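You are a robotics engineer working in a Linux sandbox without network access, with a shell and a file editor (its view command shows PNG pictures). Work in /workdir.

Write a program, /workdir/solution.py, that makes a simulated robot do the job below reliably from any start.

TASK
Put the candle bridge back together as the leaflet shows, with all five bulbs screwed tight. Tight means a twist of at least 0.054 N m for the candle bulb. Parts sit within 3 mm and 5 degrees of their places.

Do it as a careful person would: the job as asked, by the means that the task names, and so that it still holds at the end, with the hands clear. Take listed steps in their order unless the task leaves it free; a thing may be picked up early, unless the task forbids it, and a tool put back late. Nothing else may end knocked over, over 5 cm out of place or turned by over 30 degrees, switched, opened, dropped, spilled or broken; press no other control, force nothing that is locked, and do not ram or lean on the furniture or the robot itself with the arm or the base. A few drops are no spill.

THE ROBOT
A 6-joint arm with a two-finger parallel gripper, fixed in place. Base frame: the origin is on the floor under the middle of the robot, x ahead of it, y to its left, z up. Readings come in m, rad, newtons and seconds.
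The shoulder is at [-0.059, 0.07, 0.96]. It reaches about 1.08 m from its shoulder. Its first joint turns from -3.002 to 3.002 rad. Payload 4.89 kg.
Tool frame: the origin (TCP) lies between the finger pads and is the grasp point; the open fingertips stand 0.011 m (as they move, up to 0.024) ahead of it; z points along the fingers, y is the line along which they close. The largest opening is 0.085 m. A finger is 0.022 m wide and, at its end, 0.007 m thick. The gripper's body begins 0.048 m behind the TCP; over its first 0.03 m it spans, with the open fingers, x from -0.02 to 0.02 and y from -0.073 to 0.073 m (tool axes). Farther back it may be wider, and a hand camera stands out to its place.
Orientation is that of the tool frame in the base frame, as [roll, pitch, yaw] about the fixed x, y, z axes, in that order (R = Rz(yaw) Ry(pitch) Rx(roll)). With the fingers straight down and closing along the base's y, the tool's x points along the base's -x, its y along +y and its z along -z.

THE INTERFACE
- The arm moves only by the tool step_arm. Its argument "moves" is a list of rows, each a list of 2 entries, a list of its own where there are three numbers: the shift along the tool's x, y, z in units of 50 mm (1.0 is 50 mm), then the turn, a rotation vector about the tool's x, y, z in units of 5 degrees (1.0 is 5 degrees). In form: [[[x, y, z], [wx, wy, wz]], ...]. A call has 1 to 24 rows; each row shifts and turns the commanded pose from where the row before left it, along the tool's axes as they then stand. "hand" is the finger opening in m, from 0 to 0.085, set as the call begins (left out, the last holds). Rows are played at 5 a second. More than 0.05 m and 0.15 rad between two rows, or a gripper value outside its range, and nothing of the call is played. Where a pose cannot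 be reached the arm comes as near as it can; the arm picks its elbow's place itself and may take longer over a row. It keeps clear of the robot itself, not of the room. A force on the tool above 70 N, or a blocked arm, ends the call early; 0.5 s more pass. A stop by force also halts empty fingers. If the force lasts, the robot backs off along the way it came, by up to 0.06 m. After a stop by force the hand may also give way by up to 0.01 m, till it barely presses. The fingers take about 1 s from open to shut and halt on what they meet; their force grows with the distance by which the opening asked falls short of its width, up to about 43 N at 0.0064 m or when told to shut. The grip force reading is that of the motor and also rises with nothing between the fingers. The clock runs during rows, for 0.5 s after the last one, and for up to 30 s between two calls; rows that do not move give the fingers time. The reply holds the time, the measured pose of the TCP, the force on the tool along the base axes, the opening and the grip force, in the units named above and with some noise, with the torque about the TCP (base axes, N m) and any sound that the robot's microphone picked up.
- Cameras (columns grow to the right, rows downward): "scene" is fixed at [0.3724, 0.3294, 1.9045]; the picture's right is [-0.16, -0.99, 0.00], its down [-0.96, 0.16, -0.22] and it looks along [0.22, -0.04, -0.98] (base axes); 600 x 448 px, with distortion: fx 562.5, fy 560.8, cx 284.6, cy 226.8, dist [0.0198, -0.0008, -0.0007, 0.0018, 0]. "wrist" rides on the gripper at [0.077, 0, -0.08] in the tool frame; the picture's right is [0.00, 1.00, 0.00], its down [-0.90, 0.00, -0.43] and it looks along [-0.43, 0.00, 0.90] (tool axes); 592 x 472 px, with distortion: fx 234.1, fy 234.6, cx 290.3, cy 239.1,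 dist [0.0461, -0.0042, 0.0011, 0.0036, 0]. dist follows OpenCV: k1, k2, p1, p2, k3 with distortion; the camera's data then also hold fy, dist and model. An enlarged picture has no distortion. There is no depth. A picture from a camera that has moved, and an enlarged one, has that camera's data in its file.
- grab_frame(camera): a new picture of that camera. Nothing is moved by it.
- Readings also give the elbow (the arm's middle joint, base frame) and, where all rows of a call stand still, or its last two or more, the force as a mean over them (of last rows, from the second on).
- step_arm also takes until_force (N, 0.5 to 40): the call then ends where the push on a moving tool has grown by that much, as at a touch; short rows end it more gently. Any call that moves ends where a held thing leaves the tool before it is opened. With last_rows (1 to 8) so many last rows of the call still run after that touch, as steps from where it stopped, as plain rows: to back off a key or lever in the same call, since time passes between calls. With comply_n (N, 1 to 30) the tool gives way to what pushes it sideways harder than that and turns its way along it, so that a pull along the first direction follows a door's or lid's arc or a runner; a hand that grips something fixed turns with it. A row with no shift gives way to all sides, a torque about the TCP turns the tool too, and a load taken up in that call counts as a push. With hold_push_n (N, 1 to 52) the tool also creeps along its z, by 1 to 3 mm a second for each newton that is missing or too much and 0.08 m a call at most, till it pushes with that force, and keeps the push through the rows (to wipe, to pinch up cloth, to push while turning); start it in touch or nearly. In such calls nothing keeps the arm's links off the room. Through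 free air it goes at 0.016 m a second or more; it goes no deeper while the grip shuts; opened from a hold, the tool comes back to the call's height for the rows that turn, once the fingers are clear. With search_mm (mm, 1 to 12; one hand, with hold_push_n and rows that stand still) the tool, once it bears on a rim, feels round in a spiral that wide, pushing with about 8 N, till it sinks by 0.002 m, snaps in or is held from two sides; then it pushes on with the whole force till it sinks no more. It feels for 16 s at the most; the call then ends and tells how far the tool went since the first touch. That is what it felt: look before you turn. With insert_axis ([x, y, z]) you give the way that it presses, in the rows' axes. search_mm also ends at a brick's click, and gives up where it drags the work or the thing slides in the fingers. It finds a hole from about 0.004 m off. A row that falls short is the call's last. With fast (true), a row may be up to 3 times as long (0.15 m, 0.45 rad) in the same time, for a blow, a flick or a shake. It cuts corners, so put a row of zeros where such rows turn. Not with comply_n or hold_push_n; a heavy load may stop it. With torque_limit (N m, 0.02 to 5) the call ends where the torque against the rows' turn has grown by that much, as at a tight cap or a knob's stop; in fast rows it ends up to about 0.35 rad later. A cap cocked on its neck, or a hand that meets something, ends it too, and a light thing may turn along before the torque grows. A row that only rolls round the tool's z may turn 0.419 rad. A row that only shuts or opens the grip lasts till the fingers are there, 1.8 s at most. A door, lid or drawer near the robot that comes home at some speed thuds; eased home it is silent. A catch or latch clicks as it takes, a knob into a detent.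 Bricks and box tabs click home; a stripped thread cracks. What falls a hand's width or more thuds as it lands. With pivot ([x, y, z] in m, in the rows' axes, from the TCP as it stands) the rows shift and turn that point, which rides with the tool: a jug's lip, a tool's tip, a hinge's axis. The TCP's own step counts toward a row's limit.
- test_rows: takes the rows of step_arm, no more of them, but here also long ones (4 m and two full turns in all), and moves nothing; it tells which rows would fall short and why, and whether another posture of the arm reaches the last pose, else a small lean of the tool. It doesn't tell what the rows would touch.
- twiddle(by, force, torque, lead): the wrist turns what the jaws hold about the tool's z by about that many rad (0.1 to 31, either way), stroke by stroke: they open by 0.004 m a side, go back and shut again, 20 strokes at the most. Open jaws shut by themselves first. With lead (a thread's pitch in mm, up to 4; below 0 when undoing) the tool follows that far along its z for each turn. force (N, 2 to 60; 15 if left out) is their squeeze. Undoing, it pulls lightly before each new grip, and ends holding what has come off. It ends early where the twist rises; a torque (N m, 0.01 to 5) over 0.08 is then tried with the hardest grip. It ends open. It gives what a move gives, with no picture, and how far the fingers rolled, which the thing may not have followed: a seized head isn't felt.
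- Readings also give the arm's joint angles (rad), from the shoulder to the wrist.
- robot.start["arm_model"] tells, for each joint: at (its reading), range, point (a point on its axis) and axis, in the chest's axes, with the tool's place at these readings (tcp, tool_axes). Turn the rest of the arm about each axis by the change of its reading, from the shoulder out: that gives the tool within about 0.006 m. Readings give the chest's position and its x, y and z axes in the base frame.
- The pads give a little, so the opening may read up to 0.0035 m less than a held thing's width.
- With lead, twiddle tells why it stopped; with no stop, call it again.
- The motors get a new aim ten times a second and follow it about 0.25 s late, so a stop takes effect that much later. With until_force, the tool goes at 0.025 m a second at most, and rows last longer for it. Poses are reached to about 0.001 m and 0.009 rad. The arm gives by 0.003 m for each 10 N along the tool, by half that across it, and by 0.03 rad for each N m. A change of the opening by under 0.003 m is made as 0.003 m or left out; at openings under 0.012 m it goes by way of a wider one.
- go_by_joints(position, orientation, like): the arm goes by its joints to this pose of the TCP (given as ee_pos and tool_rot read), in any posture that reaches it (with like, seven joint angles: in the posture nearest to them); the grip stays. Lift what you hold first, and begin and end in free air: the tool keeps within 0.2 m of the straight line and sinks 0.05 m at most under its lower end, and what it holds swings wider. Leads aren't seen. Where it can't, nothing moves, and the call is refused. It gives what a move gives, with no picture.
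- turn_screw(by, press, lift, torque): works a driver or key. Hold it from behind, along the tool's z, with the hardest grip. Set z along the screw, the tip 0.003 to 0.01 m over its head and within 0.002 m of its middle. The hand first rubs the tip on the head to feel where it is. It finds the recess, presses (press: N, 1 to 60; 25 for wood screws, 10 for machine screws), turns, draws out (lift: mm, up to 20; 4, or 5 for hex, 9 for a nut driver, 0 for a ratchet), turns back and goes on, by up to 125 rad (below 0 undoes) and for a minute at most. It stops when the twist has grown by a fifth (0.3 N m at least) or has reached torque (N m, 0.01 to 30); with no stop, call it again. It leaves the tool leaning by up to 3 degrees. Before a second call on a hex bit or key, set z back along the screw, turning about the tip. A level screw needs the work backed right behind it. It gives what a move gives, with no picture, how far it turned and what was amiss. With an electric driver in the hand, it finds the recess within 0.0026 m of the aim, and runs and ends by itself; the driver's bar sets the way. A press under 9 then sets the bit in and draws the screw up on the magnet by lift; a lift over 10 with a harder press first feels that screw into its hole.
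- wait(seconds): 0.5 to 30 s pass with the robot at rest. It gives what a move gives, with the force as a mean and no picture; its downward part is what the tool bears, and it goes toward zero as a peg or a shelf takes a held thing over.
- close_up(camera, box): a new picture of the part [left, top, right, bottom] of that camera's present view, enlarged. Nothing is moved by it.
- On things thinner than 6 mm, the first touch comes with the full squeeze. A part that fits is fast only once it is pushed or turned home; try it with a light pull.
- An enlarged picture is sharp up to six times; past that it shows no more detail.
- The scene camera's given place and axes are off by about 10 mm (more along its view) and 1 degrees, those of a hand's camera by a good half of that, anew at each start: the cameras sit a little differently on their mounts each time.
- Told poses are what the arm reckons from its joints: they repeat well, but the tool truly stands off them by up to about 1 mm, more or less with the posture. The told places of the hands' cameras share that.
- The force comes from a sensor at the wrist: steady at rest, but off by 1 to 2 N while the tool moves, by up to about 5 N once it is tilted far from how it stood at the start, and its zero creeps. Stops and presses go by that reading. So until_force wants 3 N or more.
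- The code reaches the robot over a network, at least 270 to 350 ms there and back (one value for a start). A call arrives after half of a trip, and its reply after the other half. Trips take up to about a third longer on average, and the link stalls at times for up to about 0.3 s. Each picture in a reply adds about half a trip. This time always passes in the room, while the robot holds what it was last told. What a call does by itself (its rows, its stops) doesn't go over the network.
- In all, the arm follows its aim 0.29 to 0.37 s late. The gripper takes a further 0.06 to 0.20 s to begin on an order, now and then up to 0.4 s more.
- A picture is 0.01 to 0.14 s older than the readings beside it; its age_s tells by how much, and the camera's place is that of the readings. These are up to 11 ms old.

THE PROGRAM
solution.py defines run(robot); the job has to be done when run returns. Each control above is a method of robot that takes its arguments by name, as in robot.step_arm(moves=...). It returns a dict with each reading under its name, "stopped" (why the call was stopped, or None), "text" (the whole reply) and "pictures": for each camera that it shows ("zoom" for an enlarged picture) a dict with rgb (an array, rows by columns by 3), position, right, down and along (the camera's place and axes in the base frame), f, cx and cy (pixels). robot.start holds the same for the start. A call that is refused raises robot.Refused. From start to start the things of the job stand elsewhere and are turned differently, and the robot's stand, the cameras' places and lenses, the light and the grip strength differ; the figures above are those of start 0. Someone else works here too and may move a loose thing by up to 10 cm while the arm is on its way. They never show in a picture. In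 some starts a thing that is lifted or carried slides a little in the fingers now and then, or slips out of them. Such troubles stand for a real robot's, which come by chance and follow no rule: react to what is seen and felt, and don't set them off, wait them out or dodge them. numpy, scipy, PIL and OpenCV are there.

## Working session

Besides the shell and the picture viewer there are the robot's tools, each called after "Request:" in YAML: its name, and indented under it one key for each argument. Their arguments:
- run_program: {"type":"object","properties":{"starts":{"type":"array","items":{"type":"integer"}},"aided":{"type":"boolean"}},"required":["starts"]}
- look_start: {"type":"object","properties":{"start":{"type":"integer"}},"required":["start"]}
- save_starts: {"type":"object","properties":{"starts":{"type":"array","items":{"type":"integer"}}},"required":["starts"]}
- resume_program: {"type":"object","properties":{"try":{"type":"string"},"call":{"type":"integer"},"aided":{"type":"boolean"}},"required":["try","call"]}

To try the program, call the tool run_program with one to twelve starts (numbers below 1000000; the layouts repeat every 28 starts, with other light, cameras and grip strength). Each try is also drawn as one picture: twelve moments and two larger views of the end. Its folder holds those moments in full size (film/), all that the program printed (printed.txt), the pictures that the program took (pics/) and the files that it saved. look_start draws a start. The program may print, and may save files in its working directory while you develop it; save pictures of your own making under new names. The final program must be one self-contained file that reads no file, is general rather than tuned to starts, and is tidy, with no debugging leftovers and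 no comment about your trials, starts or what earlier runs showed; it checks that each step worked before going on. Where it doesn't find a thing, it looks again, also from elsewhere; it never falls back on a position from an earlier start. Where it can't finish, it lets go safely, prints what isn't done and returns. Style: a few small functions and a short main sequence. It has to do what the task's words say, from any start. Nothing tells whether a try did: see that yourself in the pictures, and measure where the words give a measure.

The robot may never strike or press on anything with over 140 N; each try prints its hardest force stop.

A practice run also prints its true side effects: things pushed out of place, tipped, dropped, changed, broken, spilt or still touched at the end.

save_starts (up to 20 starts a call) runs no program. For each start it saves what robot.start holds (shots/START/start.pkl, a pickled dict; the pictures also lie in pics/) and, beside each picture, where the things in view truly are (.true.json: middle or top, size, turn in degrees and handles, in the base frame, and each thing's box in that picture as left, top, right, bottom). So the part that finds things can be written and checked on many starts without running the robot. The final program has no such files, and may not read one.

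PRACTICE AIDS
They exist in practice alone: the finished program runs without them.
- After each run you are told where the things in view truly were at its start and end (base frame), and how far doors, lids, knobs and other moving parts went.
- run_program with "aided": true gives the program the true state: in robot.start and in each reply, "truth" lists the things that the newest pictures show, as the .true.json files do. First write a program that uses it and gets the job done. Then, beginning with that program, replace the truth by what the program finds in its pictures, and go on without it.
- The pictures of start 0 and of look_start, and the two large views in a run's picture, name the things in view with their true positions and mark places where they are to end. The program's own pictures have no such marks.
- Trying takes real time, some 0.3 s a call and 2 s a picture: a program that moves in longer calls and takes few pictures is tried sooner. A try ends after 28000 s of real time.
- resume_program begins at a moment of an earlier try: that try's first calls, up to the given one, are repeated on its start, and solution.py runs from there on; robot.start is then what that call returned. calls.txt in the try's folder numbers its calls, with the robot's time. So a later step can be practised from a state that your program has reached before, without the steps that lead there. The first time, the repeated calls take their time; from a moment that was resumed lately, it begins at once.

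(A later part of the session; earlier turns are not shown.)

```bash
cd /workdir && cat src/75_grasp.py
```

```text
# ---------------------------------------------------------------- planning grasps and releases

# A grip is the tool's pose in the frame of the held part.
ASIDE_LEANS = {RING: [0], SLEEVE: [0, 90], BULB: [90], FIR: [99], TOADSTOOL: [70]}
STEEPEST = 62 * DEG
LIFT, HOVER, RETREAT, LET_GO = 80 * MM, 22 * MM, 55 * MM, 8 * MM

Grasp = namedtuple('Grasp', 'cost frame grip width opening')


class Seat(namedtuple('Seat', 'shape x y entry depth')):
    """A place on the bridge (mm): where a part's foot meets it, and how much lower the part ends."""

    def frame(self, bridge, sunk=None):
        return bridge.pose @ pose(np.array([self.x, self.y, self.entry - (self.depth if sunk is None else sunk / MM)]) * MM)

    def __str__(self):
        return f'{self.shape.name} at {self.x:+d} mm'


SEATS = [*[Seat(shape, *post, depth) for shape, depth in ((RING, 64), (SLEEVE, 60), (BULB, 10.3)) for post in POSTS],
         *[Seat(shape, *place, 12) for shape, place in zip((FIR, FIR, TOADSTOOL), BRIDGE_HOLES)]]


def spins(count):
    return pose(axes=turn(UP * np.linspace(0, 2 * np.pi, count, endpoint=False)[:, None]))


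def tilt(tools):
    return angle(tools[..., :3, 2], -UP)


def grips_at(points, axes, side, depth, widths):
    """Grips that have points of a part this far beside the pads' middle and behind their tips."""
    on_pad = np.column_stack([side, 0 * side, fingertip(widths) - depth])
    return pose(points - np.einsum('nij,nj->ni', axes, on_pad), axes)


def outer_radii(shape, step):
    """Heights along a turned part, and its radius at each."""
    outline = np.vstack([spaced(a, b, step / 3) for a, b in shape.pieces[0].sides])
    radii = np.zeros(int(shape.high[2] / step) + 1)
    np.maximum.at(radii, np.int32(outline[:, 1] / step), outline[:, 0])
    return (np.arange(len(radii)) + 0.5) * step, radii


def crosswise_grips(shape, for_seat):
    """Grips across a part, with their widths and costs; for seating, only those on its widest stretch."""
    step = 0.5 * MM
    heights, radii = outer_radii(shape, step)
    widest = heights[radii > radii.max() - 0.1 * MM]
    stations = widest.mean() + np.arange(-9, 10) * (18 * MM if shape is SLEEVE else 6 * MM)
    within = widest if for_seat else heights
    slant, station, side, depth = np.array(list(itertools.product(
        np.arange(*((-170, 181) if not for_seat else (-60, 61) if shape is RING else (-10, 61)), 10) * DEG,
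        stations[(stations > within[0]) & (stations < within[-1])],
        np.array([0, -4, 4, -7, 7]) * MM, np.array([2, 4, 6, 9, 14]) * MM))).T
    axes = turn(Y * (np.pi - slant)[:, None])
    along = heights - station[:, None]
    beside, behind = np.abs(side[:, None] + along * axes[:, 2, :1]), depth[:, None] - along * axes[:, 2, 2:]
    under_pad = (beside < 10 * MM) & (behind > 1 * MM) & (behind < 35 * MM)
    half = np.where(under_pad, radii, 0).max(1)
    touching = step * np.sum(under_pad & (radii > half[:, None] - 0.3 * MM), 1)
    off_pad = np.hypot(np.maximum(beside - 12 * MM, 0), np.maximum(-behind - 1 * MM, 0))
    wider = np.sqrt(np.maximum(radii ** 2 - off_pad ** 2, 0).max(1)) - half
    widths = 2 * (radii.max() - np.floor((radii.max() - half) / MM) * MM)
    grips = grips_at(station[:, None] * UP, axes, side, depth, widths)
    body = hand_spheres(2 * radii.max())
    clear = room_for_spheres(carry(grips, body[:, :3]), body[:, 3], [Thing(shape, pose())], 5 * MM) > 1 * MM
    costs = (1.5 * ramp(touching, np.clip(np.ptp(widest), 5 * MM, 16 * MM), 0) + 0.03 * np.abs(side) / MM + 0.04 * (14 - depth / MM)
             + 0.015 * np.abs(station - max(widest.mean(), widest[-1] - 15 * MM)) / MM + 0.5 * wider / MM
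             + for_seat * (slant / STEEPEST) ** 2)
    keep = clear & (wider < 0.8 * MM) & (touching >= (4 * MM if for_seat else 1 * MM)) & (half > 3.5 * MM)
    return grips[keep], widths[keep], costs[keep]


def lengthwise_grips(shape):
    """Grips from end to end of a slender part, with their widths and costs."""
    skew, roll, side, depth = np.array(list(itertools.product(
        np.arange(-16, 17, 4) * DEG, np.arange(-180, 180, 15) * DEG, np.arange(-8, 9, 2) * MM, np.array([3.5, 5.5]) * MM))).T
    span = shape.high[2]
    axes = turn(X * np.pi / 2) @ turn(UP * skew[:, None]) @ turn(Y * roll[:, None])
    across, down = (span / 2 * np.abs(axes[:, 2, k]) for k in (0, 2))
    widths = np.round(span * np.cos(skew) / MM) * MM
    costs = 0.5 + 0.1 * (np.abs(side) + across) / MM + 3 * np.abs(skew) + 0.2 * (5.5 - depth / MM)
    keep = np.abs(side) + across < 8.5 * MM
    return grips_at(span / 2 * UP, axes, side, depth + down, widths)[keep], widths[keep], costs[keep]


@functools.cache
def grips_for(shape, for_seat):
    """Grips, their widths and their costs: those by which a part can be seated, or all by which it can be moved."""
    families = [crosswise_grips(shape, for_seat)] + ([] if for_seat or shape is RING else [lengthwise_grips(shape)])
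    return [np.concatenate(column) for column in zip(*families)]


def way_up(tools):
    """The most upright direction along which the fingers slide off a part."""
    closing = tools[..., :3, 1]
    return unit(UP - closing * closing[..., 2:])


def room_above(tools, ways, heights, opening, things, enough=12 * MM):
    """Least room for hand and arm while the tool rises along some ways to these heights."""
    room = np.full(len(tools), np.inf)
    for height in heights:
        alive = np.flatnonzero(room > 0)
        raised = shifted(tools[alive], height * ways[alive])
        room[alive] = np.minimum(room[alive], room_for_hand(raised, opening, things, enough))
        if height in (heights[0], heights[-1]):
            room[alive] = np.minimum(room[alive], room_for_arm(joints_for(raised), things, enough))
    return room


def cheapest(prior, extra, batch, patience):
    """Index and cost of a good option. Extra costs are worked out batch by batch, in the order of the prior ones."""
    order = np.argsort(prior)[:np.isfinite(prior).sum()]
    best, lowest = None, np.inf
    while len(order) and patience and prior[order[0]] < lowest - 0.2:
        some, order = order[:batch], order[batch:]
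        costs = prior[some] + extra(some)
        if costs.min() < lowest:
            best, lowest = some[costs.argmin()], costs.min()
        patience -= best is not None
        batch *= 1 if best is not None or batch > 2000 else 2
    return best, lowest


def strain(tools):
    """What tool poses cost by their nearness to the joints' limits; without end where they are out of reach."""
    joints = joints_for(tools)
    margin = np.minimum(joints - JOINT_LOW, JOINT_HIGH - joints).min(1)
    return np.where(np.isfinite(margin), 0.5 * ramp(margin, 0.4, 0), np.inf)


def cramp(tools, things):
    """What tool poses cost by the arm's nearness to things."""
    return 3 * ramp(room_for_arm(joints_for(tools), things, 40 * MM), 40 * MM, 0)


def best_release(frames, costs, grip, width, rise, things):
    """The best of some poses in which a held part can be brought down from a height and let go; and its cost."""
    tools, body = frames @ grip, hand_spheres(width)

    def extra(some):
        low = room_for_hand(tools[some], width + LET_GO, things, 3 * MM)
        cost, at = np.full(len(some), np.inf), tools[some[low > 1 * MM]]
        room = room_above(at, 0 * at[:, 0, :3] + UP, np.linspace(rise / 7, rise, 7), width + LET_GO, things, 6 * MM)
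        spare = room_for_spheres(carry(at, body[:, :3]), body[:, 3], things, 25 * MM)
        cost[low > 1 * MM] = np.where(room > 1.5 * MM, 2 * ramp(room, 6 * MM, 0) + ramp(spare, 25 * MM, 0), np.inf)
        return cost + ramp(low, 3 * MM, 0)

    best, cost = cheapest(costs + strain(tools) + cramp(tools, things), extra, 36, 3)
    return (None if best is None else frames[best]), cost


def turning(tools, start):
    """What it costs to turn the hand from one pose to others."""
    return 0.3 * np.sqrt(length(turn_between(start, tools)))


def release_on_seat(seat, bridge, grip, width, things, start):
    """The best pose in which to let go of a part at its seat: fully home if the hand has room for that."""
    depth = 5 * MM if seat.shape is BULB else seat.depth * MM
    shorts = [short for short in np.array([0, 4, 10, 20, 30]) * MM if short < 0.5 * depth]
    frames = np.concatenate([seat.frame(bridge, depth - short) @ spins(36) for short in shorts])
    costs = np.repeat(shorts, 36) / (15 * MM) + turning(frames @ grip, start)
    return best_release(frames, costs, grip, width, depth + RETREAT, things)


def free_places(shape, table, things, count=8):
    """Poses on the table that are far from other things and within easy reach, and what each costs.

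    A part that is laid down there points along -y; the hand must then be able to take it from that side.
    """
    spots = carry(table.pose, np.array(list(itertools.product(np.arange(0.12, 1, 0.02), np.arange(0.07, 0.55, 0.02), [0]))))
    room = np.minimum(*(distance_to(without(things, table), spots + height * UP, 0.11) for height in (10 * MM, 80 * MM)))
    costs = np.where(room > 45 * MM, 20 * (0.11 - room) + 0.5 * RANDOM.random(len(spots)), np.inf)
    costs += 10 * np.maximum(np.abs(length((spots - SHOULDER)[:, :2]) - 0.6) - 0.12, 0)
    costs += 10 * np.maximum(0.14 - carry(inverse(table.pose), spots)[:, 1], 0)
    chosen = []
    for spot in np.argsort(costs)[:np.isfinite(costs).sum()]:
        if len(chosen) < count and np.all(length(spots[chosen] - spots[spot]) > 0.07):
            chosen.append(spot)
    places, costs = (pose(spots[chosen])[:, None] @ spins(12)).reshape(-1, 4, 4), np.repeat(costs[chosen], 12)
    for slant in [0] if shape is RING else [35 * DEG, 55 * DEG]:
        again = places @ pose(10 * MM * UP, axes_from(heading(np.pi / 2, slant - np.pi / 2), Y))
        room = room_on_way(joints_for(again), 0.04, without(things, table))
        costs += np.minimum(strain(again), 1) + 3 * ramp(room, TRAVEL_ROOM, 0)
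    best = np.argsort(costs)[:48]
    return places[best], costs[best]


def lowest_of_hand(tools, opening):
    """Height of the hand's lowest point in each tool pose."""
    spheres = np.vstack([finger_spheres(opening)[0], hand_spheres(opening)])
    return (carry(tools, spheres[:, :3])[..., 2] - spheres[:, 3]).min(-1)


def release_aside(shape, places, place_costs, grip, width, things, start):
    """The best pose in which to lay a part down at one of the places: as it would rest, or else nearly so."""
    leans = np.repeat(np.unique([*ASIDE_LEANS[shape], 0, 30, 45, 60, 75, 90]), 24)
    attitudes = pose(axes=turn(X * leans[:, None] * DEG)) @ np.tile(spins(24), (len(leans) // 24, 1, 1))
    lowest = carry(attitudes, shape.hull)[..., 2].min(1)
    drops = np.maximum(lowest - lowest_of_hand(attitudes @ grip, width + LET_GO) + 1.5 * MM, 0)
    attitudes = shifted(attitudes, (drops - lowest)[:, None] * UP - carry(attitudes, shape.middle[None])[:, 0] * [1, 1, 0])
    topples = np.minimum(np.abs(leans[:, None] - ASIDE_LEANS[shape]).min(1), np.where((leans == 0) & (shape is not BULB), 30, 90))
    tools = attitudes @ grip
    costs = (tilt(tools) / STEEPEST) ** 2 + 2 * np.abs(tools[:, 2, 1]) + drops / (3 * MM) + topples / 15
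    chosen = np.argsort(np.where(tilt(tools) < STEEPEST, costs, np.inf))[:12]
    frames = (places[:, None] @ attitudes[chosen]).reshape(-1, 4, 4)
    costs = (place_costs[:, None] + costs[chosen]).ravel() + turning(frames @ grip, start) / 2
    return best_release(frames, costs, grip, width, LIFT, things)


def best_openings(tools, width, things):
    """For each grasp of a part of this width: what the lack of room costs, and the opening to come in with."""
    costs, openings, alive = np.full(len(tools), np.inf), np.zeros(len(tools)), np.arange(len(tools))
    for gap, price in (1.5 * MM, 1.2), (2.5 * MM, 0.6), (5 * MM, 0):
        gap = min(gap, (WIDE_OPEN - width) / 2)
        low = room_for_hand(tools[alive], width + 2 * gap, things, 3 * MM)
        alive, low = alive[low > 1.2 * MM], low[low > 1.2 * MM]
        room = room_above(tools[alive], way_up(tools[alive]), np.array([4, 12, 22, 35, 55, 80]) * MM, width + 2 * gap, things, 5 * MM)
        cost = np.where(room > 1.2 * MM, price + 0.3 * ramp(low, 2.5 * MM, 1 * MM) + 1.5 * ramp(room, 5 * MM, 1 * MM), np.inf)
        better = cost < costs[alive]
        costs[alive[better]], openings[alive[better]] = cost[better], width + 2 * gap
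    return costs, openings


def plan_grasp(part, others, for_seat, release_cost, failed):
    """The best grasp of a part, unlike the failed ones; release_cost(grip, width) tells what a grip costs later on."""
    grips, widths, costs = grips_for(part.shape, for_seat)
    level = np.cross(UP + 1e-6 * X, part.axis)
    ends = [part, end_over_end(part)] if part.shape is SLEEVE and part.axis[2] < 0.9 else [part]
    frames = np.concatenate([pose(end.pose[:3, 3], axes_from(end.axis, np.cross(level, end.axis))) @ spins(24) for end in ends])
    frame_of, grip_of = np.indices((len(frames), len(grips))).reshape(2, -1)
    upright = (frames[:, 2, :3] @ grips[:, :3, 2].T).ravel() < -np.cos(STEEPEST)
    frame_of, grip_of = frame_of[upright], grip_of[upright]
    tools = frames[frame_of] @ grips[grip_of]
    prior = costs[grip_of] + (tilt(tools) / STEEPEST) ** 2 + 2 * np.abs(tools[:, 2, 1]) + strain(tools)
    for tool in failed:
        if length(tool[:3, 3] - part.middle) < 60 * MM:
            prior += 2 * (np.abs(tools[:, :3, 1] @ tool[:3, 1]) > 0.9) + 2 * (tools[:, :3, 2] @ tool[:3, 2] > 0.99)
    later = functools.cache(lambda index: release_cost(grips[index], widths[index]))
    openings = np.zeros(len(tools))

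    def extra(some):
        now, total = np.full((2, len(some)), np.inf)
        for width in np.unique(widths[grip_of[some]]):
            alike = np.flatnonzero(widths[grip_of[some]] == width)
            now[alike], openings[some[alike]] = best_openings(tools[some[alike]], width, others)
        now += cramp(tools[some], others)
        for k in np.argsort(now + prior[some])[:np.isfinite(now).sum()]:
            total[k] = now[k] + later(grip_of[some[k]])
            if len(np.unique(grip_of[some[np.isfinite(total)]])) > 2:
                break
        return total

    best, cost = cheapest(prior, extra, 200, 4)
    return None if best is None else Grasp(cost, frames[frame_of[best]], grips[grip_of[best]], widths[grip_of[best]], openings[best])


def cost_of_shifts(part, shifts, table, solids, loose, give):
    """What it costs to shift a part over the table in a straight line, for it to end in the open.

    On the way it may brush against the solids by some give, and shove other parts.
    """
    places = part.hull[::3] + shifts[:, None, None] * np.linspace(0, 1, 20)[:, None, None]
    walls, crowd = (distance_to(things, places, 28 * MM).min(-1) for things in (solids, loose))
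    brushing, shoving = (np.minimum(gaps[:, 0], 0) - gaps.min(1) for gaps in (walls, crowd))
    inside = carry(inverse(table.pose), places[:, -1])
    rims = np.minimum(inside[..., :2].min((1, 2)), 0.6 - inside[..., 1].max(1))
    room = np.minimum(walls, crowd)[:, -1]
    costs = (length(shifts) / 0.2 + 3 * ramp(room, 28 * MM, 0) + 2 * ramp(room, 20 * MM, 15 * MM) + 6 * ramp(rims, 0.08, 0.02)
             + 2 * ramp(shoving, 0, 3 * MM) + 3 * ramp(brushing, 0, 5 * MM))
    return np.where(brushing < give, costs, np.inf)


def best_stroke(starts, strokes, costs, at_start, on_way):
    """The best of some strokes of the shut fingers that are clear of the things that count at the start and on the way."""
    def extra(some):
        room = np.full(len(some), np.inf)
        rises = np.array([0, 6, 14, 25, 45, 80]) * MM
        for tools, ways, steps, things in ((starts, UP + 0 * strokes, rises, at_start), (ends, UP + 0 * strokes, rises, on_way),
                                           (starts, strokes, np.linspace(0.95, 0.05, 14), on_way)):
            free = np.flatnonzero(room > 1.5 * MM)
            room[free] = np.minimum(room[free], room_above(tools[some[free]], ways[some[free]], steps, 0, things, 4 * MM))
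        return np.where(room > 1.5 * MM, 0.5 * ramp(room, 3 * MM, 1.5 * MM), np.inf)

    ends = shifted(starts, strokes)
    return cheapest(costs + strain(starts) + strain(ends), extra, 200, 3)[0]


def plan_roll(part, table, solids, loose, fixed):
    """For shut fingers that press on a lying part and roll it off a wall: their first pose, their stroke, and its shift."""
    level, rolls = axes_from(-UP, part.axis), np.array([0, -3, 3, -5, 5, -7, 7, -10, 10, -14, 14]) * MM
    costs = cost_of_shifts(part, rolls[:, None] * level[:, 1], table, solids, loose, 1 * MM)
    roll, lean, spin, ahead, beside = np.array(list(itertools.product(
        range(len(rolls)), (-8, -4, 0, 4, 8), range(0, 360, 15), (-4, 0, 4), range(-8, 9)))).T
    faces, twists = level @ turn(X * lean[:, None] * DEG), turn(UP * spin[:, None] * DEG)
    touch = np.column_stack([ahead, beside, 0 * ahead]) * MM
    margin = np.min([[11 * MM, 7.5 * MM] - np.abs(np.einsum('nij,ni->nj', twists, spot)[:, :2])
                     for spot in (touch, touch - rolls[roll, None] * Y)], (0, 2))
    heights, radii = outer_radii(part.shape, 0.5 * MM)
    belly = carry(part.pose, heights[radii > radii.max() - 0.1 * MM].mean() * UP)
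    starts = pose(belly - np.einsum('nij,nj->ni', faces, touch + (radii.max() + fingertip(0)) * UP), faces @ twists)
    strokes = rolls[roll, None] * (level[:, 1] + faces[:, :, 1])
    useful = (margin > 2 * MM) & (costs[roll] < costs[0] - 0.2) & (abs(part.axis[2]) < 0.3)
    prior = np.where(useful, costs[roll] + np.abs(lean) / 12 + 0.6 * ramp(margin, 5 * MM, 2 * MM), np.inf)
    best = best_stroke(starts, strokes, prior, fixed + loose, fixed + loose)
    return None if best is None else (starts[best], strokes[best], rolls[roll[best]] * level[:, 1])


def plan_hook(ring, table, solids, loose, fixed):
    """The same for fingers that reach into a ring with one corner and draw it nearer."""
    outward = np.arctan2(*(ring.middle - SHOULDER)[1::-1])
    shifts = (heading(outward + np.arange(120, 241, 20) * DEG) * np.array([20, 35, 60])[:, None, None] * MM).reshape(-1, 3)
    costs = cost_of_shifts(ring, shifts, table, solids, loose, 1 * MM) + 80 * shifts @ heading(outward)
    shift, swing, lean, spin = np.array(list(itertools.product(range(len(shifts)), range(-36, 37, 6), range(20, 50, 2), range(15, 360, 30)))).T
    attitudes = pose(axes=axes_from(heading(outward + swing * DEG, (lean - 90) * DEG), UP) @ turn(UP * spin[:, None] * DEG))
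    corners = carry(attitudes, finger_spheres(0)[0][:, :3])
    lowest = corners[np.arange(len(corners)), corners[..., 2].argmin(1)]
    starts = shifted(attitudes, carry(ring.pose, 5 * MM * UP) - 12.5 * MM * heading(outward) - lowest)
    prior = costs[shift] + cramp(starts, fixed + loose) + (0 if ring.axis[2] > 0.95 else np.inf)
    best = best_stroke(starts, shifts[shift], prior, fixed + loose, fixed + loose)
    return None if best is None else (starts[best], shifts[shift[best]], shifts[shift[best]])


def plan_sweep(part, table, solids, loose, fixed):
    """The first pose and the stroke of shut fingers that push a part out of a tight place."""
    edges = [np.arctan2(*solid.pose[1::-1, 0]) + np.arange(4) * np.pi / 2 for solid in solids if solid.distance(part.hull, 0.03).min() < 0.03]
    ways, travels = heading(np.concatenate([*edges, np.arange(0, 360, 20) * DEG])), np.arange(0.03, 0.3, 0.02)
    costs = cost_of_shifts(part, (ways[:, None] * travels[:, None]).reshape(-1, 3), table, solids, loose, 5 * MM).reshape(len(ways), -1)
    travels, costs = travels[costs.argmin(1)], costs.min(1) + RANDOM.random(len(ways))
    leans = np.vstack([[0, 0, 0], *[lean * DEG * heading(np.arange(4) * np.pi / 2) for lean in (12, 24)]])
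    attitudes = (pose(axes=turn(leans))[:, None] @ spins(12) @ pose(axes=turn(np.pi * Y))).reshape(-1, 4, 4)
    tips = carry(attitudes, fingertip(0) * UP[None])[:, 0] * [1, 1, 0] + lowest_of_hand(attitudes, 0)[:, None] * UP
    way, attitude, side, back = np.array(list(itertools.product(
        range(len(ways)), range(len(attitudes)), range(-12, 13, 4), (18, 24, 30, 38, 46)))).T
    foot = part.middle * [1, 1, 0] + (part.hull[:, 2].min() + 3 * MM) * UP
    starts = pose(foot + 0 * ways[way], axes_from(UP, ways[way])) @ shifted(
        attitudes[attitude], np.column_stack([-back, side, 0 * side]) * MM - tips[attitude])
    strokes = ways[way] * (travels[way] + (back - 15) * MM)[:, None]
    prior = costs[way] + np.abs(side) / 8 + back / 60 + 2 * tilt(starts) + 0.5 * np.abs(attitudes[attitude, 1, 1])
    best = best_stroke(starts, strokes, prior, [part, *loose, *fixed], fixed + [other for other in loose if other.axis[2] > 0.9])
    return None if best is None else (starts[best], strokes[best])
```

```bash
cd /workdir && sed -n 1,300p src/80_job.py
```

```text
# ---------------------------------------------------------------- knowing the table

TABLE_HEIGHT_GUESS = 0.74


def box_corners(middle, half):
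    return middle + np.array(list(itertools.product((-1, 1), repeat=3))) * half


def table_grey(views, aim):
    """The colour in which the camera shows the bare table."""
    around = aim + 0.35 * np.sqrt(RANDOM.random((3000, 1))) * heading(RANDOM.uniform(0, 2 * np.pi, 3000))
    colours = np.vstack([sample(view.smooth * view.free[..., None], view.project(around)[0]) for view in views])
    colours = colours[colours.min(1) > 5]
    tint = np.ptp(np.log(colours), axis=1)
    return np.median(colours[tint < np.median(tint)], 0)


class Workplace:
    """The arm together with what it knows of the table, and its ways of finding that out."""

    def __init__(self, robot):
        self.arm = Arm(robot)
        self.bridge = self.table = self.leaflet = self.held = None
        self.boards, self.furniture, self.loose, self.filled = [], [], [], []
        self.grip = np.eye(4)

    def seated(self, bridge, but=None):
        return [Thing(seat.shape, seat.frame(bridge)) for seat in self.filled if seat != but]

    @property
    def solids(self):
        return [self.bridge, *self.boards, self.leaflet, *self.seated(self.bridge)]

    @property
    def fixed(self):
        return self.solids + self.furniture

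    @property
    def things(self):
        return self.fixed + self.loose

    def travel(self, goal, opening=None):
        """Go to a posture on a clear way."""
        arm = self.arm
        load = self.held and carry(inverse(self.grip), self.held.hull)
        rows = route(arm.joints, goal, max(arm.opening, opening or 0), self.things, load)
        stopped = arm.follow(tool_at(rows), **({} if opening is None else {'hand': opening}))
        if stopped:
            raise Trouble(stopped)

    def view_of(self, points, frame_points, distance, slant, earlier=(), novelty=0.0, subject=None):
        """Go to a good viewpoint for some points (of a subject) and take a picture that holds the frame points."""
        screens = without(self.things, subject)
        for joints in viewpoints(self.arm, points, distance, slant * DEG, self.things, screens, earlier, novelty)[:4]:
            try:
                self.travel(joints, WIDE_OPEN)
            except Trouble:
                continue
            return self.arm.look(frame_points)
        raise Trouble('no viewpoint can be reached')

    def overview(self, aim, turned):
        """Three wide views from high over a place."""
        arm = self.arm
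        bearing = np.arctan2(*(aim - SHOULDER)[1::-1]) + turned
        ahead, left = heading(bearing), heading(bearing + np.pi / 2)
        middle = (SHOULDER + ahead * np.clip(length((aim - SHOULDER)[:2]) - 0.06, 0.4, 0.62)) * [1, 1, 0]
        height = aim[2] + 0.45
        arm.move(shifted(arm.tool, (height - arm.tool[2, 3]) * UP), 0.04, hand=WIDE_OPEN)
        views = []
        for side in np.array([1, 0, -1]) * np.copysign(0.27, (arm.tool[:3, 3] - middle) @ left):
            goal = joints_for(pose(middle + side * left + height * UP, axes_from(-UP, -ahead)))
            if np.isfinite(goal[0]):
                arm.follow(tool_at(joint_line(arm.joints, goal)))
                views.append(arm.look())
        return views

    def find_fixtures(self):
        """Find bridge, boards and leaflet in wide views of the place that the room's camera is aimed at."""
        scene, views = self.arm.robot.start['pictures']['scene'], []
        aim = scene['position'] + np.array(scene['along']) * (TABLE_HEIGHT_GUESS - scene['position'][2]) / scene['along'][2]
        for turned in 0, 0.5, -0.5:
            views += self.overview(aim, turned)
            self.arm.calibration.grey = table_grey(views, aim)
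            try:
                self.bridge = find_large(BRIDGE, pose(aim[2] * UP), views, [])
                refine(self.bridge, views, [], on_table(10 * MM, 3 * DEG, 10 * MM), (4, 3, 2, 2), MOUNT_SPREAD)
                self.boards = name_boards(find_slabs(views, self.bridge), views, [self.bridge])
                leaning = pose(self.bridge.pose[2, 3] * UP, turn(X * LEAFLET_SLOPE))
                self.leaflet = find_large(LEAFLET, leaning, views, [self.bridge, *self.boards])
                return views
            except Trouble as trouble:
                print(f'looking again: {trouble}')
        raise Trouble('the work place was not recognised')

    def locate_table(self):
        """The valve rack is fixed to the table, with its left side towards the bridge."""
        rack = self.boards[2]
        if carry(inverse(rack.pose), self.bridge.middle)[0] > 0:
            rack.pose = rack.pose @ pose(axes=turn(np.pi * UP))
        frame = rack.pose @ TABLE_FROM_RACK
        frame[2, 3] = self.bridge.pose[2, 3]
        self.table = Thing(TABLE, frame)
        self.furniture = [self.table, Thing(SURROUNDINGS, frame)]

    def bridge_views(self, distances_and_slants):
        """Views of the whole bridge from different sides, with the hand turned differently."""
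        marks, outline, views = carry(self.bridge.pose, BRIDGE_MARKS) + 25 * MM * UP, self.bridge.hull, []
        for distance, slant in distances_and_slants:
            views.append(self.view_of(marks, outline + 0.1 * (outline - self.bridge.middle), distance, slant, views, 1.0))
        return views

    def table_views(self, columns=3, rows=2, distance=0.42, slant=5):
        """Views that cover the table's working part, patch by patch."""
        views, half = [], np.array([0.5 / columns + 0.025, 0.25 / rows + 0.035, 0.02])
        for column in range(columns):
            for row in range(rows)[::-1 if column % 2 else 1]:
                middle = np.array([0.02 + (column + 0.5) / columns, 0.01 + 0.5 * (row + 0.5) / rows, 0.03])
                patch = carry(self.table.pose, box_corners(middle, half))
                views.append(self.view_of((patch + patch.mean(0)) / 2, patch, distance, slant, views[-1:] if slant > 20 else ()))
        return views

    def get_bearings(self):
        """Find the large things, calibrate the camera on the bridge, measure them again and find the parts."""
        wide = self.find_fixtures()
        self.locate_table()
        before = self.bridge.pose
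        close = self.bridge_views([(0.33, 10), (0.28, 40), (0.4, 40), (0.28, 40), (0.33, 25), (0.28, 40)])
        calibrate(self.bridge, close, [self.leaflet])
        for thing in *self.boards, self.leaflet, *self.furniture:
            thing.pose = self.bridge.pose @ inverse(before) @ thing.pose
        settle(self.leaflet, wide + close, [self.bridge])
        views = self.table_views()
        self.boards = name_boards([board.pose for board in self.boards], views, [self.bridge, self.leaflet])
        self.locate_table()
        self.loose = find_parts(close + views, self.table, self.solids, self.on_the_table)

    def on_the_table(self, points):
        """Tells which points lie on the table's working part, and not under the leaning leaflet."""
        local, by_leaflet = (carry(inverse(thing.pose), points) for thing in (self.table, self.leaflet))
        sheltered = (np.abs(by_leaflet[..., 0]) < LEAFLET.high[0] + 10 * MM) & (by_leaflet[..., 2] < 0)
        return np.all((local > [0, -0.015, -0.01]) & (local < [1.1, 0.66, 0.25]), -1) & ~sheltered

    def survey(self, thorough):
        """Find everything anew; a thorough survey looks more closely, and from the sides."""
        views = self.table_views(4, 3, 0.3, 25) if thorough else self.table_views()
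        screens = [self.leaflet, *self.boards]
        if refine(self.bridge, views, self.solids, on_table(2 * MM, 0.5 * DEG), (2, 1.5, 1)) < 0.5:
            self.bridge = find_large(BRIDGE, pose(self.table.pose[2, 3] * UP), views, screens[:1])
            self.bridge.pose[2, 3] = self.table.pose[2, 3]
        for thing in screens:
            if refine(thing, views, self.solids, on_table(2 * MM, 0.5 * DEG), (2, 1.5, 1)) < 0.4:
                settle(thing, views, self.solids)
        views += self.bridge_views([(0.3, 35), (0.3, 35)])
        self.loose = find_parts(views, self.table, self.solids, self.on_the_table, thorough)
        NOTE('survey', thorough, self.loose)

    def inspect(self, part):
        """Look at a part from two sides and find anew what lies around it; returns the part as it is now."""
        middle, views = part.middle, []
        for slant in 20, 35:
            frame_points = box_corners(middle, np.array([0.07, 0.07, 0.03]))
            views.append(self.view_of(part.hull[::5], frame_points, 0.25, slant, views, subject=part))
        for thing in self.bridge, *self.boards:
            refine(thing, views, self.things, on_table(1 * MM, 0.2 * DEG), (2, 1, 0.7))

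        def near(points):
            return self.on_the_table(points) & (length((points - middle)[..., :2]) < 70 * MM)

        before = [old for old in self.loose if old is part or near(old.middle)]
        rest = without(self.loose, *before)
        on_bridge = self.bridge.distance(part.hull, 5 * MM).min() < 3 * MM and middle[2] > self.table.pose[2, 3] + 22 * MM
        found = find_parts(views, self.table, self.solids + rest, near, on_bridge)
        hidden = [old for old in without(before, part) if not plainly_gone(old, views)
                  and all(length(new.middle - old.middle) > 20 * MM for new in found if new.shape is old.shape)]
        self.loose = rest + found + hidden
        NOTE('inspect', part, found, hidden)
        alike = [new for new in found if new.shape is part.shape]
        if not alike:
            raise Trouble(f'the {part.shape.name} is not where it was')
        return min(alike, key=lambda new: length(new.middle - middle))

    def measure_grip(self):
        """See how the held part sits in the fingers."""
        part = Thing(self.held, self.arm.tool @ inverse(self.grip))
        view = self.arm.look(np.vstack([part.middle + 1.3 * (part.hull - part.middle), box_corners(part.middle, 15 * MM)]))
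        view.mask(hand_boxes(self.arm.opening)[:4], 0.5 * MM)
        merit, seen = fit_in_hand(part, view)
        NOTE('held', seen, merit, (seen.middle - part.middle) @ view.tool[:3, :3] / MM, angle(seen.axis, part.axis) / DEG)
        if merit < 0.5:
            raise Trouble(f'the {part.shape.name} is not seen in the fingers')
        self.grip = inverse(seen.pose) @ view.tool

    def bridge_in(self, view):
        """Follow the bridge if it has slid. Returns it as it seems to stand from the posture of this view."""
        fits = []
        for reach in 0.5, 2, 5:
            bridge = Thing(BRIDGE, self.bridge.pose)
            screens = self.seated(bridge) + self.loose + ([Thing(self.held, view.tool @ inverse(self.grip))] if self.held else [])
            align(bridge, [view], screens, on_table(reach * MM, 0.2 * reach * DEG))
            fits.append((refine(bridge, [view], screens, on_table(1 * MM, 0.3 * DEG), (1.5, 1, 0.7)) - 0.02 * reach, bridge))
            if fits[-1][0] > 0.72:
                break
        support, bridge = max(fits, key=lambda fit: fit[0])
        NOTE('slid', np.array([fit[0] for fit in fits]), (bridge.middle - self.bridge.middle) / MM)
        if support < 0.35:
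            raise Astray('the bridge is not where it was')
        self.bridge.pose = bridge.pose
        refine(bridge, [view], screens, free_pose(0.7 * MM, 0.15 * DEG), (1, 0.6, 0.5))
        NOTE('bridge', bridge)
        return bridge

    def surroundings(self, seat):
        """Corners of the space around a seat that a picture of it should hold."""
        return box_corners(seat.frame(self.bridge, min(seat.depth, 30) * MM)[:3, 3], np.array([0.06, 0.06, 0.05]))

    def height_in(self, seat, view, bridge):
        """How far over its home a view shows the part in a seat; None if it shows none."""
        screens, search = [bridge, *self.seated(bridge, seat), *self.loose], ColourSearch(seat.shape, [view])
        spread, fits = np.diag([0.4 * MM, 0.4 * MM, 2 * MM, 1.5 * DEG, 1.5 * DEG, 0]), []
        for height in np.arange(0, seat.depth - 1, 5) * MM:
            part = Thing(seat.shape, seat.frame(bridge, seat.depth * MM - height))
            fits.append((fit_part(part, [view], screens, spread) + 0.2 * search.share(part), part))
            if fits[-1][0] > 0.8:
                break
        support, part = max(fits, key=lambda fit: fit[0])
        off = part.pose[:3, 3] - seat.frame(bridge)[:3, 3]
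        NOTE('sits', part, support, off / MM, angle(part.axis, bridge.axis) / DEG)
        return off[2] if support > 0.55 and length(off[:2]) < 2.5 * MM else None


# ---------------------------------------------------------------- the job

SCREW_HEIGHT, SET_IN, THREAD_PITCH = 32 * MM, 5 * MM, 1.8
TWIST = 0.13
HOME = 2.8 * MM


class Job(Workplace):
    """Handling of the parts."""

    def __init__(self, robot):
        super().__init__(robot)
        self.failed, self.dragged, self.finished = [], [], []

    # ---- choosing what to take

    def grasp_for_seat(self, part, seat):
        others = without(self.things, part)
        return plan_grasp(part, others, True, lambda grip, width: release_on_seat(
            seat, self.bridge, grip, width, others, self.arm.tool)[1], self.failed)

    def grasp_to_move(self, part):
        others, places = without(self.things, part), free_places(part.shape, self.table, self.things)
        return plan_grasp(part, others, False, lambda grip, width: release_aside(
            part.shape, *places, grip, width, others, self.arm.tool)[1], self.failed)

    def drag_for(self, part):
        plan = {RING: plan_hook, SLEEVE: plan_roll, BULB: plan_roll}.get(part.shape)
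        tried = sum(length(middle - part.middle) < 2 * MM for middle in self.dragged)
        return plan and tried < 2 and plan(part, self.table, self.solids, without(self.loose, part), self.fixed)

    def sweep_for(self, part):
        return plan_sweep(part, self.table, self.solids, without(self.loose, part), self.fixed)

    def failures_at(self, part):
        return sum(length(tool[:3, 3] - part.middle) < 50 * MM for tool in self.failed)

    def crowding(self, part):
        """Grows as other things come near a part, and with the grasps that failed there."""
        room = distance_to(without(self.things, part, self.table), part.hull[part.hull[:, 2] > part.middle[2]], 40 * MM).min()
        return self.failures_at(part) - room / (50 * MM)

    def easiest(self, seat):
        """The loose part that seems easiest to take for a seat."""
        parts = sorted((part for part in self.loose if part.shape is seat.shape), key=self.crowding)
        if not parts:
            raise Astray(f'no {seat.shape.name} is in view')
        for plan in functools.partial(self.grasp_for_seat, seat=seat), self.grasp_to_move, self.drag_for, self.sweep_for:
            for part in parts if len(parts) > 1 else ():
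                if plan(part):
                    return part
        return parts[0]

    # ---- taking and moving parts

    def rise(self, height, way=UP):
        stopped = self.arm.move(shifted(self.arm.tool, height * way), 0.015, until_force=20)
        if stopped:
            raise Trouble(stopped)

    def descend(self, tool, way, heights, force):
        """Come in along a way to a tool pose, through these heights (mm) over it; stop at a touch."""
        return self.arm.follow(shifted(tool, np.array(heights)[:, None] * MM * way), until_force=force)

    def pick(self, part, grasp):
        """Take a part and lift it clear."""
        arm, tool = self.arm, grasp.frame @ grasp.grip
```

```bash
cd /workdir && sed -n 300,600p src/80_job.py
```

```text
        arm, tool = self.arm, grasp.frame @ grasp.grip
        way = way_up(tool)
        self.failed.append(tool)
        self.travel(joints_for(shifted(tool, LIFT * way)), grasp.opening)
        seen = Thing(part.shape, grasp.frame)
        view = arm.look(seen.middle + 1.5 * (seen.hull - seen.middle))
        support = fit_part(seen, [view], without(self.things, part), on_table(2 * MM, 3 * DEG * length(part.axis[:2])))
        NOTE('pre', seen, support, (seen.middle - part.middle) / MM)
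        if support < 0.4:
            raise Trouble(f'the {part.shape.name} is not where it was')
        tool = seen.pose @ grasp.grip
        stopped = self.descend(tool, way, [65, 45, 25, 12, 8, 5, 2.5, 0], 8)
        short = length(arm.tool[:3, 3] - tool[:3, 3])
        if short < 3 * MM:
            arm.set_opening(0)
        NOTE('grip', stopped, short / MM, arm.opening / MM, grasp.width / MM, arm.force)
        grip = inverse(seen.pose) @ arm.tool
        got = short < 3 * MM and -4.5 * MM < arm.opening - grasp.width < 2.5 * MM
        if not got or self.descend(arm.tool, way, [3, 7, 12], 15):
            arm.set_opening(grasp.opening)
            self.rise(LIFT - short, way)
            raise Trouble(f'the fingers did not get hold of the {part.shape.name}')
        self.loose.remove(part)
        self.held, self.grip = part.shape, grip
        self.rise(LIFT - 12 * MM, way)
        self.check_hold()
        self.failed.pop()

    def check_hold(self):
        if self.arm.opening < 3 * MM:
            name, self.held = self.held.name, None
            raise Astray(f'the {name} has slipped out of the fingers')

    def let_go(self, rise):
        self.check_hold()
        self.arm.set_opening(self.arm.opening + LET_GO)
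        self.held = None
        self.rise(rise)

    def put_aside(self):
        """Lay the held part down at a free spot of the table."""
        arm, shape = self.arm, self.held
        places = free_places(shape, self.table, self.things)
        frame, _ = release_aside(shape, *places, self.grip, arm.opening, self.things, arm.tool)
        if frame is None:
            raise Trouble(f'there is no place to lay the {shape.name} down')
        tool = frame @ self.grip
        self.travel(joints_for(shifted(tool, LIFT * UP)))
        stopped = self.descend(tool, UP, [55, 30, 15, 10, 7, 5, 2.5, 0], 5)
        NOTE('aside', Thing(shape, frame), stopped, (arm.tool - tool)[:3, 3] / MM, arm.force)
        self.let_go(LIFT)
        self.loose.append(Thing(shape, frame))

    def drag(self, part, start, stroke, shift):
        """Press lightly on a part with the shut fingers, and draw or roll it to where it can be taken."""
        arm = self.arm
        self.dragged.append(part.middle)
        self.travel(joints_for(shifted(start, LIFT * UP)), 0)
        touched = self.descend(start, UP, [55, 30, 12, 5, 2.5, *np.arange(1, -4, -0.7)], 4)
        height = (arm.tool - start)[2, 3]
        NOTE('touch', part, touched, height / MM, arm.force, shift / MM, tilt(start) / DEG)
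        if touched and height < 4 * MM:
            pressed = shifted(start, (height - 0.9 * MM) * UP)
            arm.move(pressed)
            NOTE('pressed', arm.force)
            stopped = arm.move(shifted(pressed, stroke), 0.002, until_force=15)
            NOTE('drag', stopped, (arm.tool - start)[:3, 3] / MM, stroke / MM, arm.force)
            part.pose = shifted(part.pose, shift * length((arm.tool - start)[:2, 3]) / length(stroke))
        self.descend(arm.tool, UP, [1, 2, 4], 15)
        self.rise(LIFT)

    def sweep(self, start, stroke):
        """Push a part out of a tight place with the shut fingers, and see where it has gone."""
        arm = self.arm
        self.failed.append(start)
        self.travel(joints_for(shifted(start, LIFT * UP)), 0)
        stopped = self.descend(start, UP, [55, 30, 15, 8, 4, 0], 6) or arm.move(shifted(start, stroke), 0.003, until_force=8)
        NOTE('sweep', stopped, (arm.tool - start)[:3, 3] / MM, stroke / MM, arm.force)
        arm.move(shifted(arm.tool, -min(3 * MM, length((arm.tool - start)[:2, 3])) * unit(stroke)))
        self.rise(LIFT)
        self.survey(thorough=False)

    def bring_into_open(self, part):
        """Lay a part that cannot be seated from where it lies somewhere else; or push it there; or clear its neighbour."""
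        neighbours = sorted(without(self.loose, part), key=lambda other: length(other.middle - part.middle))
        for thing in [part] + [other for other in neighbours if length(other.middle - part.middle) < 90 * MM]:
            grasp = self.failures_at(thing) % 4 < 3 and self.grasp_to_move(thing)
            if grasp:
                NOTE('plan', grasp)
                self.pick(thing, grasp)
                return self.put_aside()
            if drag := self.drag_for(thing):
                return self.drag(thing, *drag)
            if sweep := self.sweep_for(thing):
                return self.sweep(*sweep)
        self.failed.append(part.pose)
        raise Astray(f'the {part.shape.name} cannot be got at')

    # ---- seating parts

    def hover(self, seat):
        """Hold the part over its seat. Returns the bridge as seen from there, and the pose to bring the part to."""
        arm, bridge = self.arm, self.bridge
        for round_ in range(5):
            frame, _ = release_on_seat(seat, bridge, self.grip, arm.opening, self.things, arm.tool)
            if frame is None:
                raise Trouble(f'the {seat.shape.name} cannot be seated as it is held')
            above = pose(seat.frame(bridge, -HOVER)[:3, 3], frame[:3, :3]) @ self.grip
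            if round_ and length(turn_between(arm.tool, above)) < 12 * DEG and length((above - arm.tool)[:3, 3]) < 15 * MM:
                return bridge, frame
            self.travel(joints_for(above))
            self.check_hold()
            self.measure_grip()
            bridge = self.bridge_in(arm.look(self.surroundings(seat)))
        raise Trouble(f'the {seat.shape.name} keeps shifting in the fingers')

    def lower(self, seat, bridge, frame):
        """Lower the held part towards a pose in its seat, feeling for the way if it meets the rim; tells if it went in."""
        arm, up = self.arm, bridge.axis
        entry = pose(seat.frame(bridge, 0)[:3, 3], frame[:3, :3]) @ self.grip
        depth = length(frame[:3, 3] - seat.frame(bridge, 0)[:3, 3]) / MM + (3 if seat.shape is BULB else 0)
        heights = [12, 7, 4.5, 2.2, 0, *np.linspace(-2.2, -depth, int(depth / 5) + 2)]
        touched = self.descend(entry, up, heights, 6)
        sunk = (entry[:3, 3] - arm.tool[:3, 3]) @ up
        NOTE('insert', touched, sunk / MM, depth, (arm.tool - entry)[:2, 3] / MM, arm.force)
        self.check_hold()
        if touched and abs(sunk) < 3.5 * MM:
            reply = arm.feel(-up)
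            sunk = (entry[:3, 3] - arm.tool[:3, 3]) @ up
            NOTE('feel', reply['stopped'], sunk / MM, (arm.tool - entry)[:2, 3] / MM, arm.force)
            self.check_hold()
        if touched and 3 * MM < sunk < 7.5 * MM if seat.shape is BULB else sunk > 7 * MM:
            return True
        self.rise(HOVER + sunk)
        return False

    def insert(self, seat):
        """Bring the held part into its seat and let go of it."""
        if not any(self.lower(seat, *self.hover(seat)) for _ in range(4)):
            raise Trouble(f'the {seat.shape.name} does not go in')
        self.let_go(seat.depth * MM + RETREAT)
        self.filled.append(seat)

    def check_seat(self, seat, expected=0.0):
        """How far over its home the part stands in a seat. If that is not as expected, other sides are looked from."""
        views, heights = [self.arm.look(self.surroundings(seat))], []
        while True:
            heights.append(self.height_in(seat, views[-1], self.bridge_in(views[-1])))
            if heights[-1] is not None and abs(heights[-1] - expected) < HOME:
                return heights[-1]
            if len(views) == 3:
                break
            part = next(thing for thing, filled in zip(self.seated(self.bridge), self.filled) if filled == seat)
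            views.append(self.view_of(part.hull[::5] + 5 * MM * UP, self.surroundings(seat), 0.22, 45, views))
        if heights.count(None) > 1:
            self.filled.remove(seat)
            raise Astray(f'the {seat.shape.name} is not in its seat')
        return np.median([height for height in heights if height is not None])

    def turn_tight(self):
        """Turn the bulb between the fingers until it has resisted the twist twice running; tells if it did."""
        stops = 0
        for _ in range(6):
            reply = self.arm.do('twiddle', by=25, force=15, torque=TWIST, lead=THREAD_PITCH)
            NOTE('twiddle', reply['stopped'], reply['fingers rolled'], self.arm.tool[2, 3] / MM)
            if reply['stopped'] and 'twist' not in reply['stopped'] and 'too hard' not in reply['stopped']:
                return False
            stops = stops + 1 if reply['stopped'] else 0
            if stops == 2:
                return True
        return False

    def screw(self, seat):
        """Take the bulb that stands in its socket from above and turn it tight."""
        arm = self.arm
        tools = seat.frame(self.bridge, -SCREW_HEIGHT) @ spins(24) @ pose(axes=turn(np.pi * Y))
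        tool = tools[np.argmin(strain(tools) + effort(arm.joints, np.nan_to_num(joints_for(tools))))]
        self.travel(joints_for(shifted(tool, RETREAT * UP)), 30 * MM)
        tool[:3, 3] = seat.frame(self.bridge_in(arm.look(self.surroundings(seat))), -SCREW_HEIGHT)[:3, 3]
        tight = not self.descend(tool, UP, [40, 25, 12, 4, 0], 8) and self.turn_tight()
        arm.set_opening(30 * MM)
        self.rise(RETREAT)
        if self.check_seat(seat) > HOME or not tight:
            raise Trouble('the bulb is not tight yet')
        self.finished.append(seat)

    def work_on(self, seat):
        """Take one step towards having a seat finished."""
        if seat not in self.filled:
            part = self.inspect(self.easiest(seat))
        elif seat.shape is BULB:
            self.check_seat(seat, seat.depth * MM - SET_IN)
            return self.screw(seat)
        elif (height := self.check_seat(seat)) < HOME:
            return self.finished.append(seat)
        else:
            print(f'{seat}: it is not home and is put in anew')
            part = Thing(seat.shape, shifted(seat.frame(self.bridge), height * UP))
            self.filled.remove(seat)
            self.loose.append(part)
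        grasp = self.failures_at(part) % 4 < 2 and self.grasp_for_seat(part, seat)
        if not grasp:
            return self.bring_into_open(part)
        NOTE('plan', grasp)
        self.pick(part, grasp)
        self.insert(seat)

    def free_hand(self):
        """Get back to an empty hand in free air."""
        if room_on_way(self.arm.joints[None], self.arm.opening, self.things)[0] < 0.8 * TRAVEL_ROOM or self.held:
            self.rise(LIFT)
        if self.held:
            self.check_hold()
            self.put_aside()

    def finish(self, seat):
        """Work on a seat until it is finished; after a trouble, free the hand and, if something is astray, look around."""
        trouble, surveys = None, 0
        for _ in range(24):
            if seat in self.finished or surveys > 4:
                break
            try:
                if trouble:
                    self.free_hand()
                if isinstance(trouble, Astray):
                    surveys += 1
                    self.survey(thorough=surveys > 1)
                trouble = None
                self.work_on(seat)
            except Trouble as new:
                print(f'{seat}: {new}')
                trouble = new
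        if seat not in self.finished:
            raise Trouble(f'giving up on the {seat}')

    def look_over(self):
        """Step back and look at the parts that stand free; those that do not seem home no longer count as finished."""
        views = self.bridge_views([(0.3, 40), (0.3, 40)])
        bridges = [self.bridge_in(view) for view in views]
        for seat in [seat for seat in self.finished if seat.shape not in (RING, SLEEVE)]:
            heights = [self.height_in(seat, *pair) for pair in zip(views, bridges)]
            if not any(height is not None and abs(height) < HOME for height in heights):
                self.finished.remove(seat)

    def stand_back(self):
        """End with an empty hand in free air; a part that cannot be laid aside is set down where it is."""
        try:
            self.free_hand()
        except Trouble:
            if self.held:
                self.arm.move(shifted(self.arm.tool, -0.4 * UP), 0.01, until_force=5)
                self.arm.set_opening(self.arm.opening + LET_GO)
            self.arm.move(shifted(self.arm.tool, LIFT * UP), until_force=20)


def attempt(step, times=3):
    """Do a step, and do it again if it meets with trouble."""
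    for left in reversed(range(times)):
        try:
            return step()
        except Trouble as trouble:
            if not left:
                raise
            print(f'trying again: {trouble}')


def run(robot):
    job = Job(robot)
    try:
        attempt(job.get_bearings)
        for seat in SEATS:
            job.finish(seat)
        attempt(job.look_over)
        for seat in SEATS:
            job.finish(seat)
    except Trouble as trouble:
        print(trouble)
    if job.table:
        job.stand_back()
    undone = [str(seat) for seat in SEATS if seat not in job.finished]
    print('not done: ' + ', '.join(undone) if undone else 'the candle bridge is together and its bulbs are tight')
```

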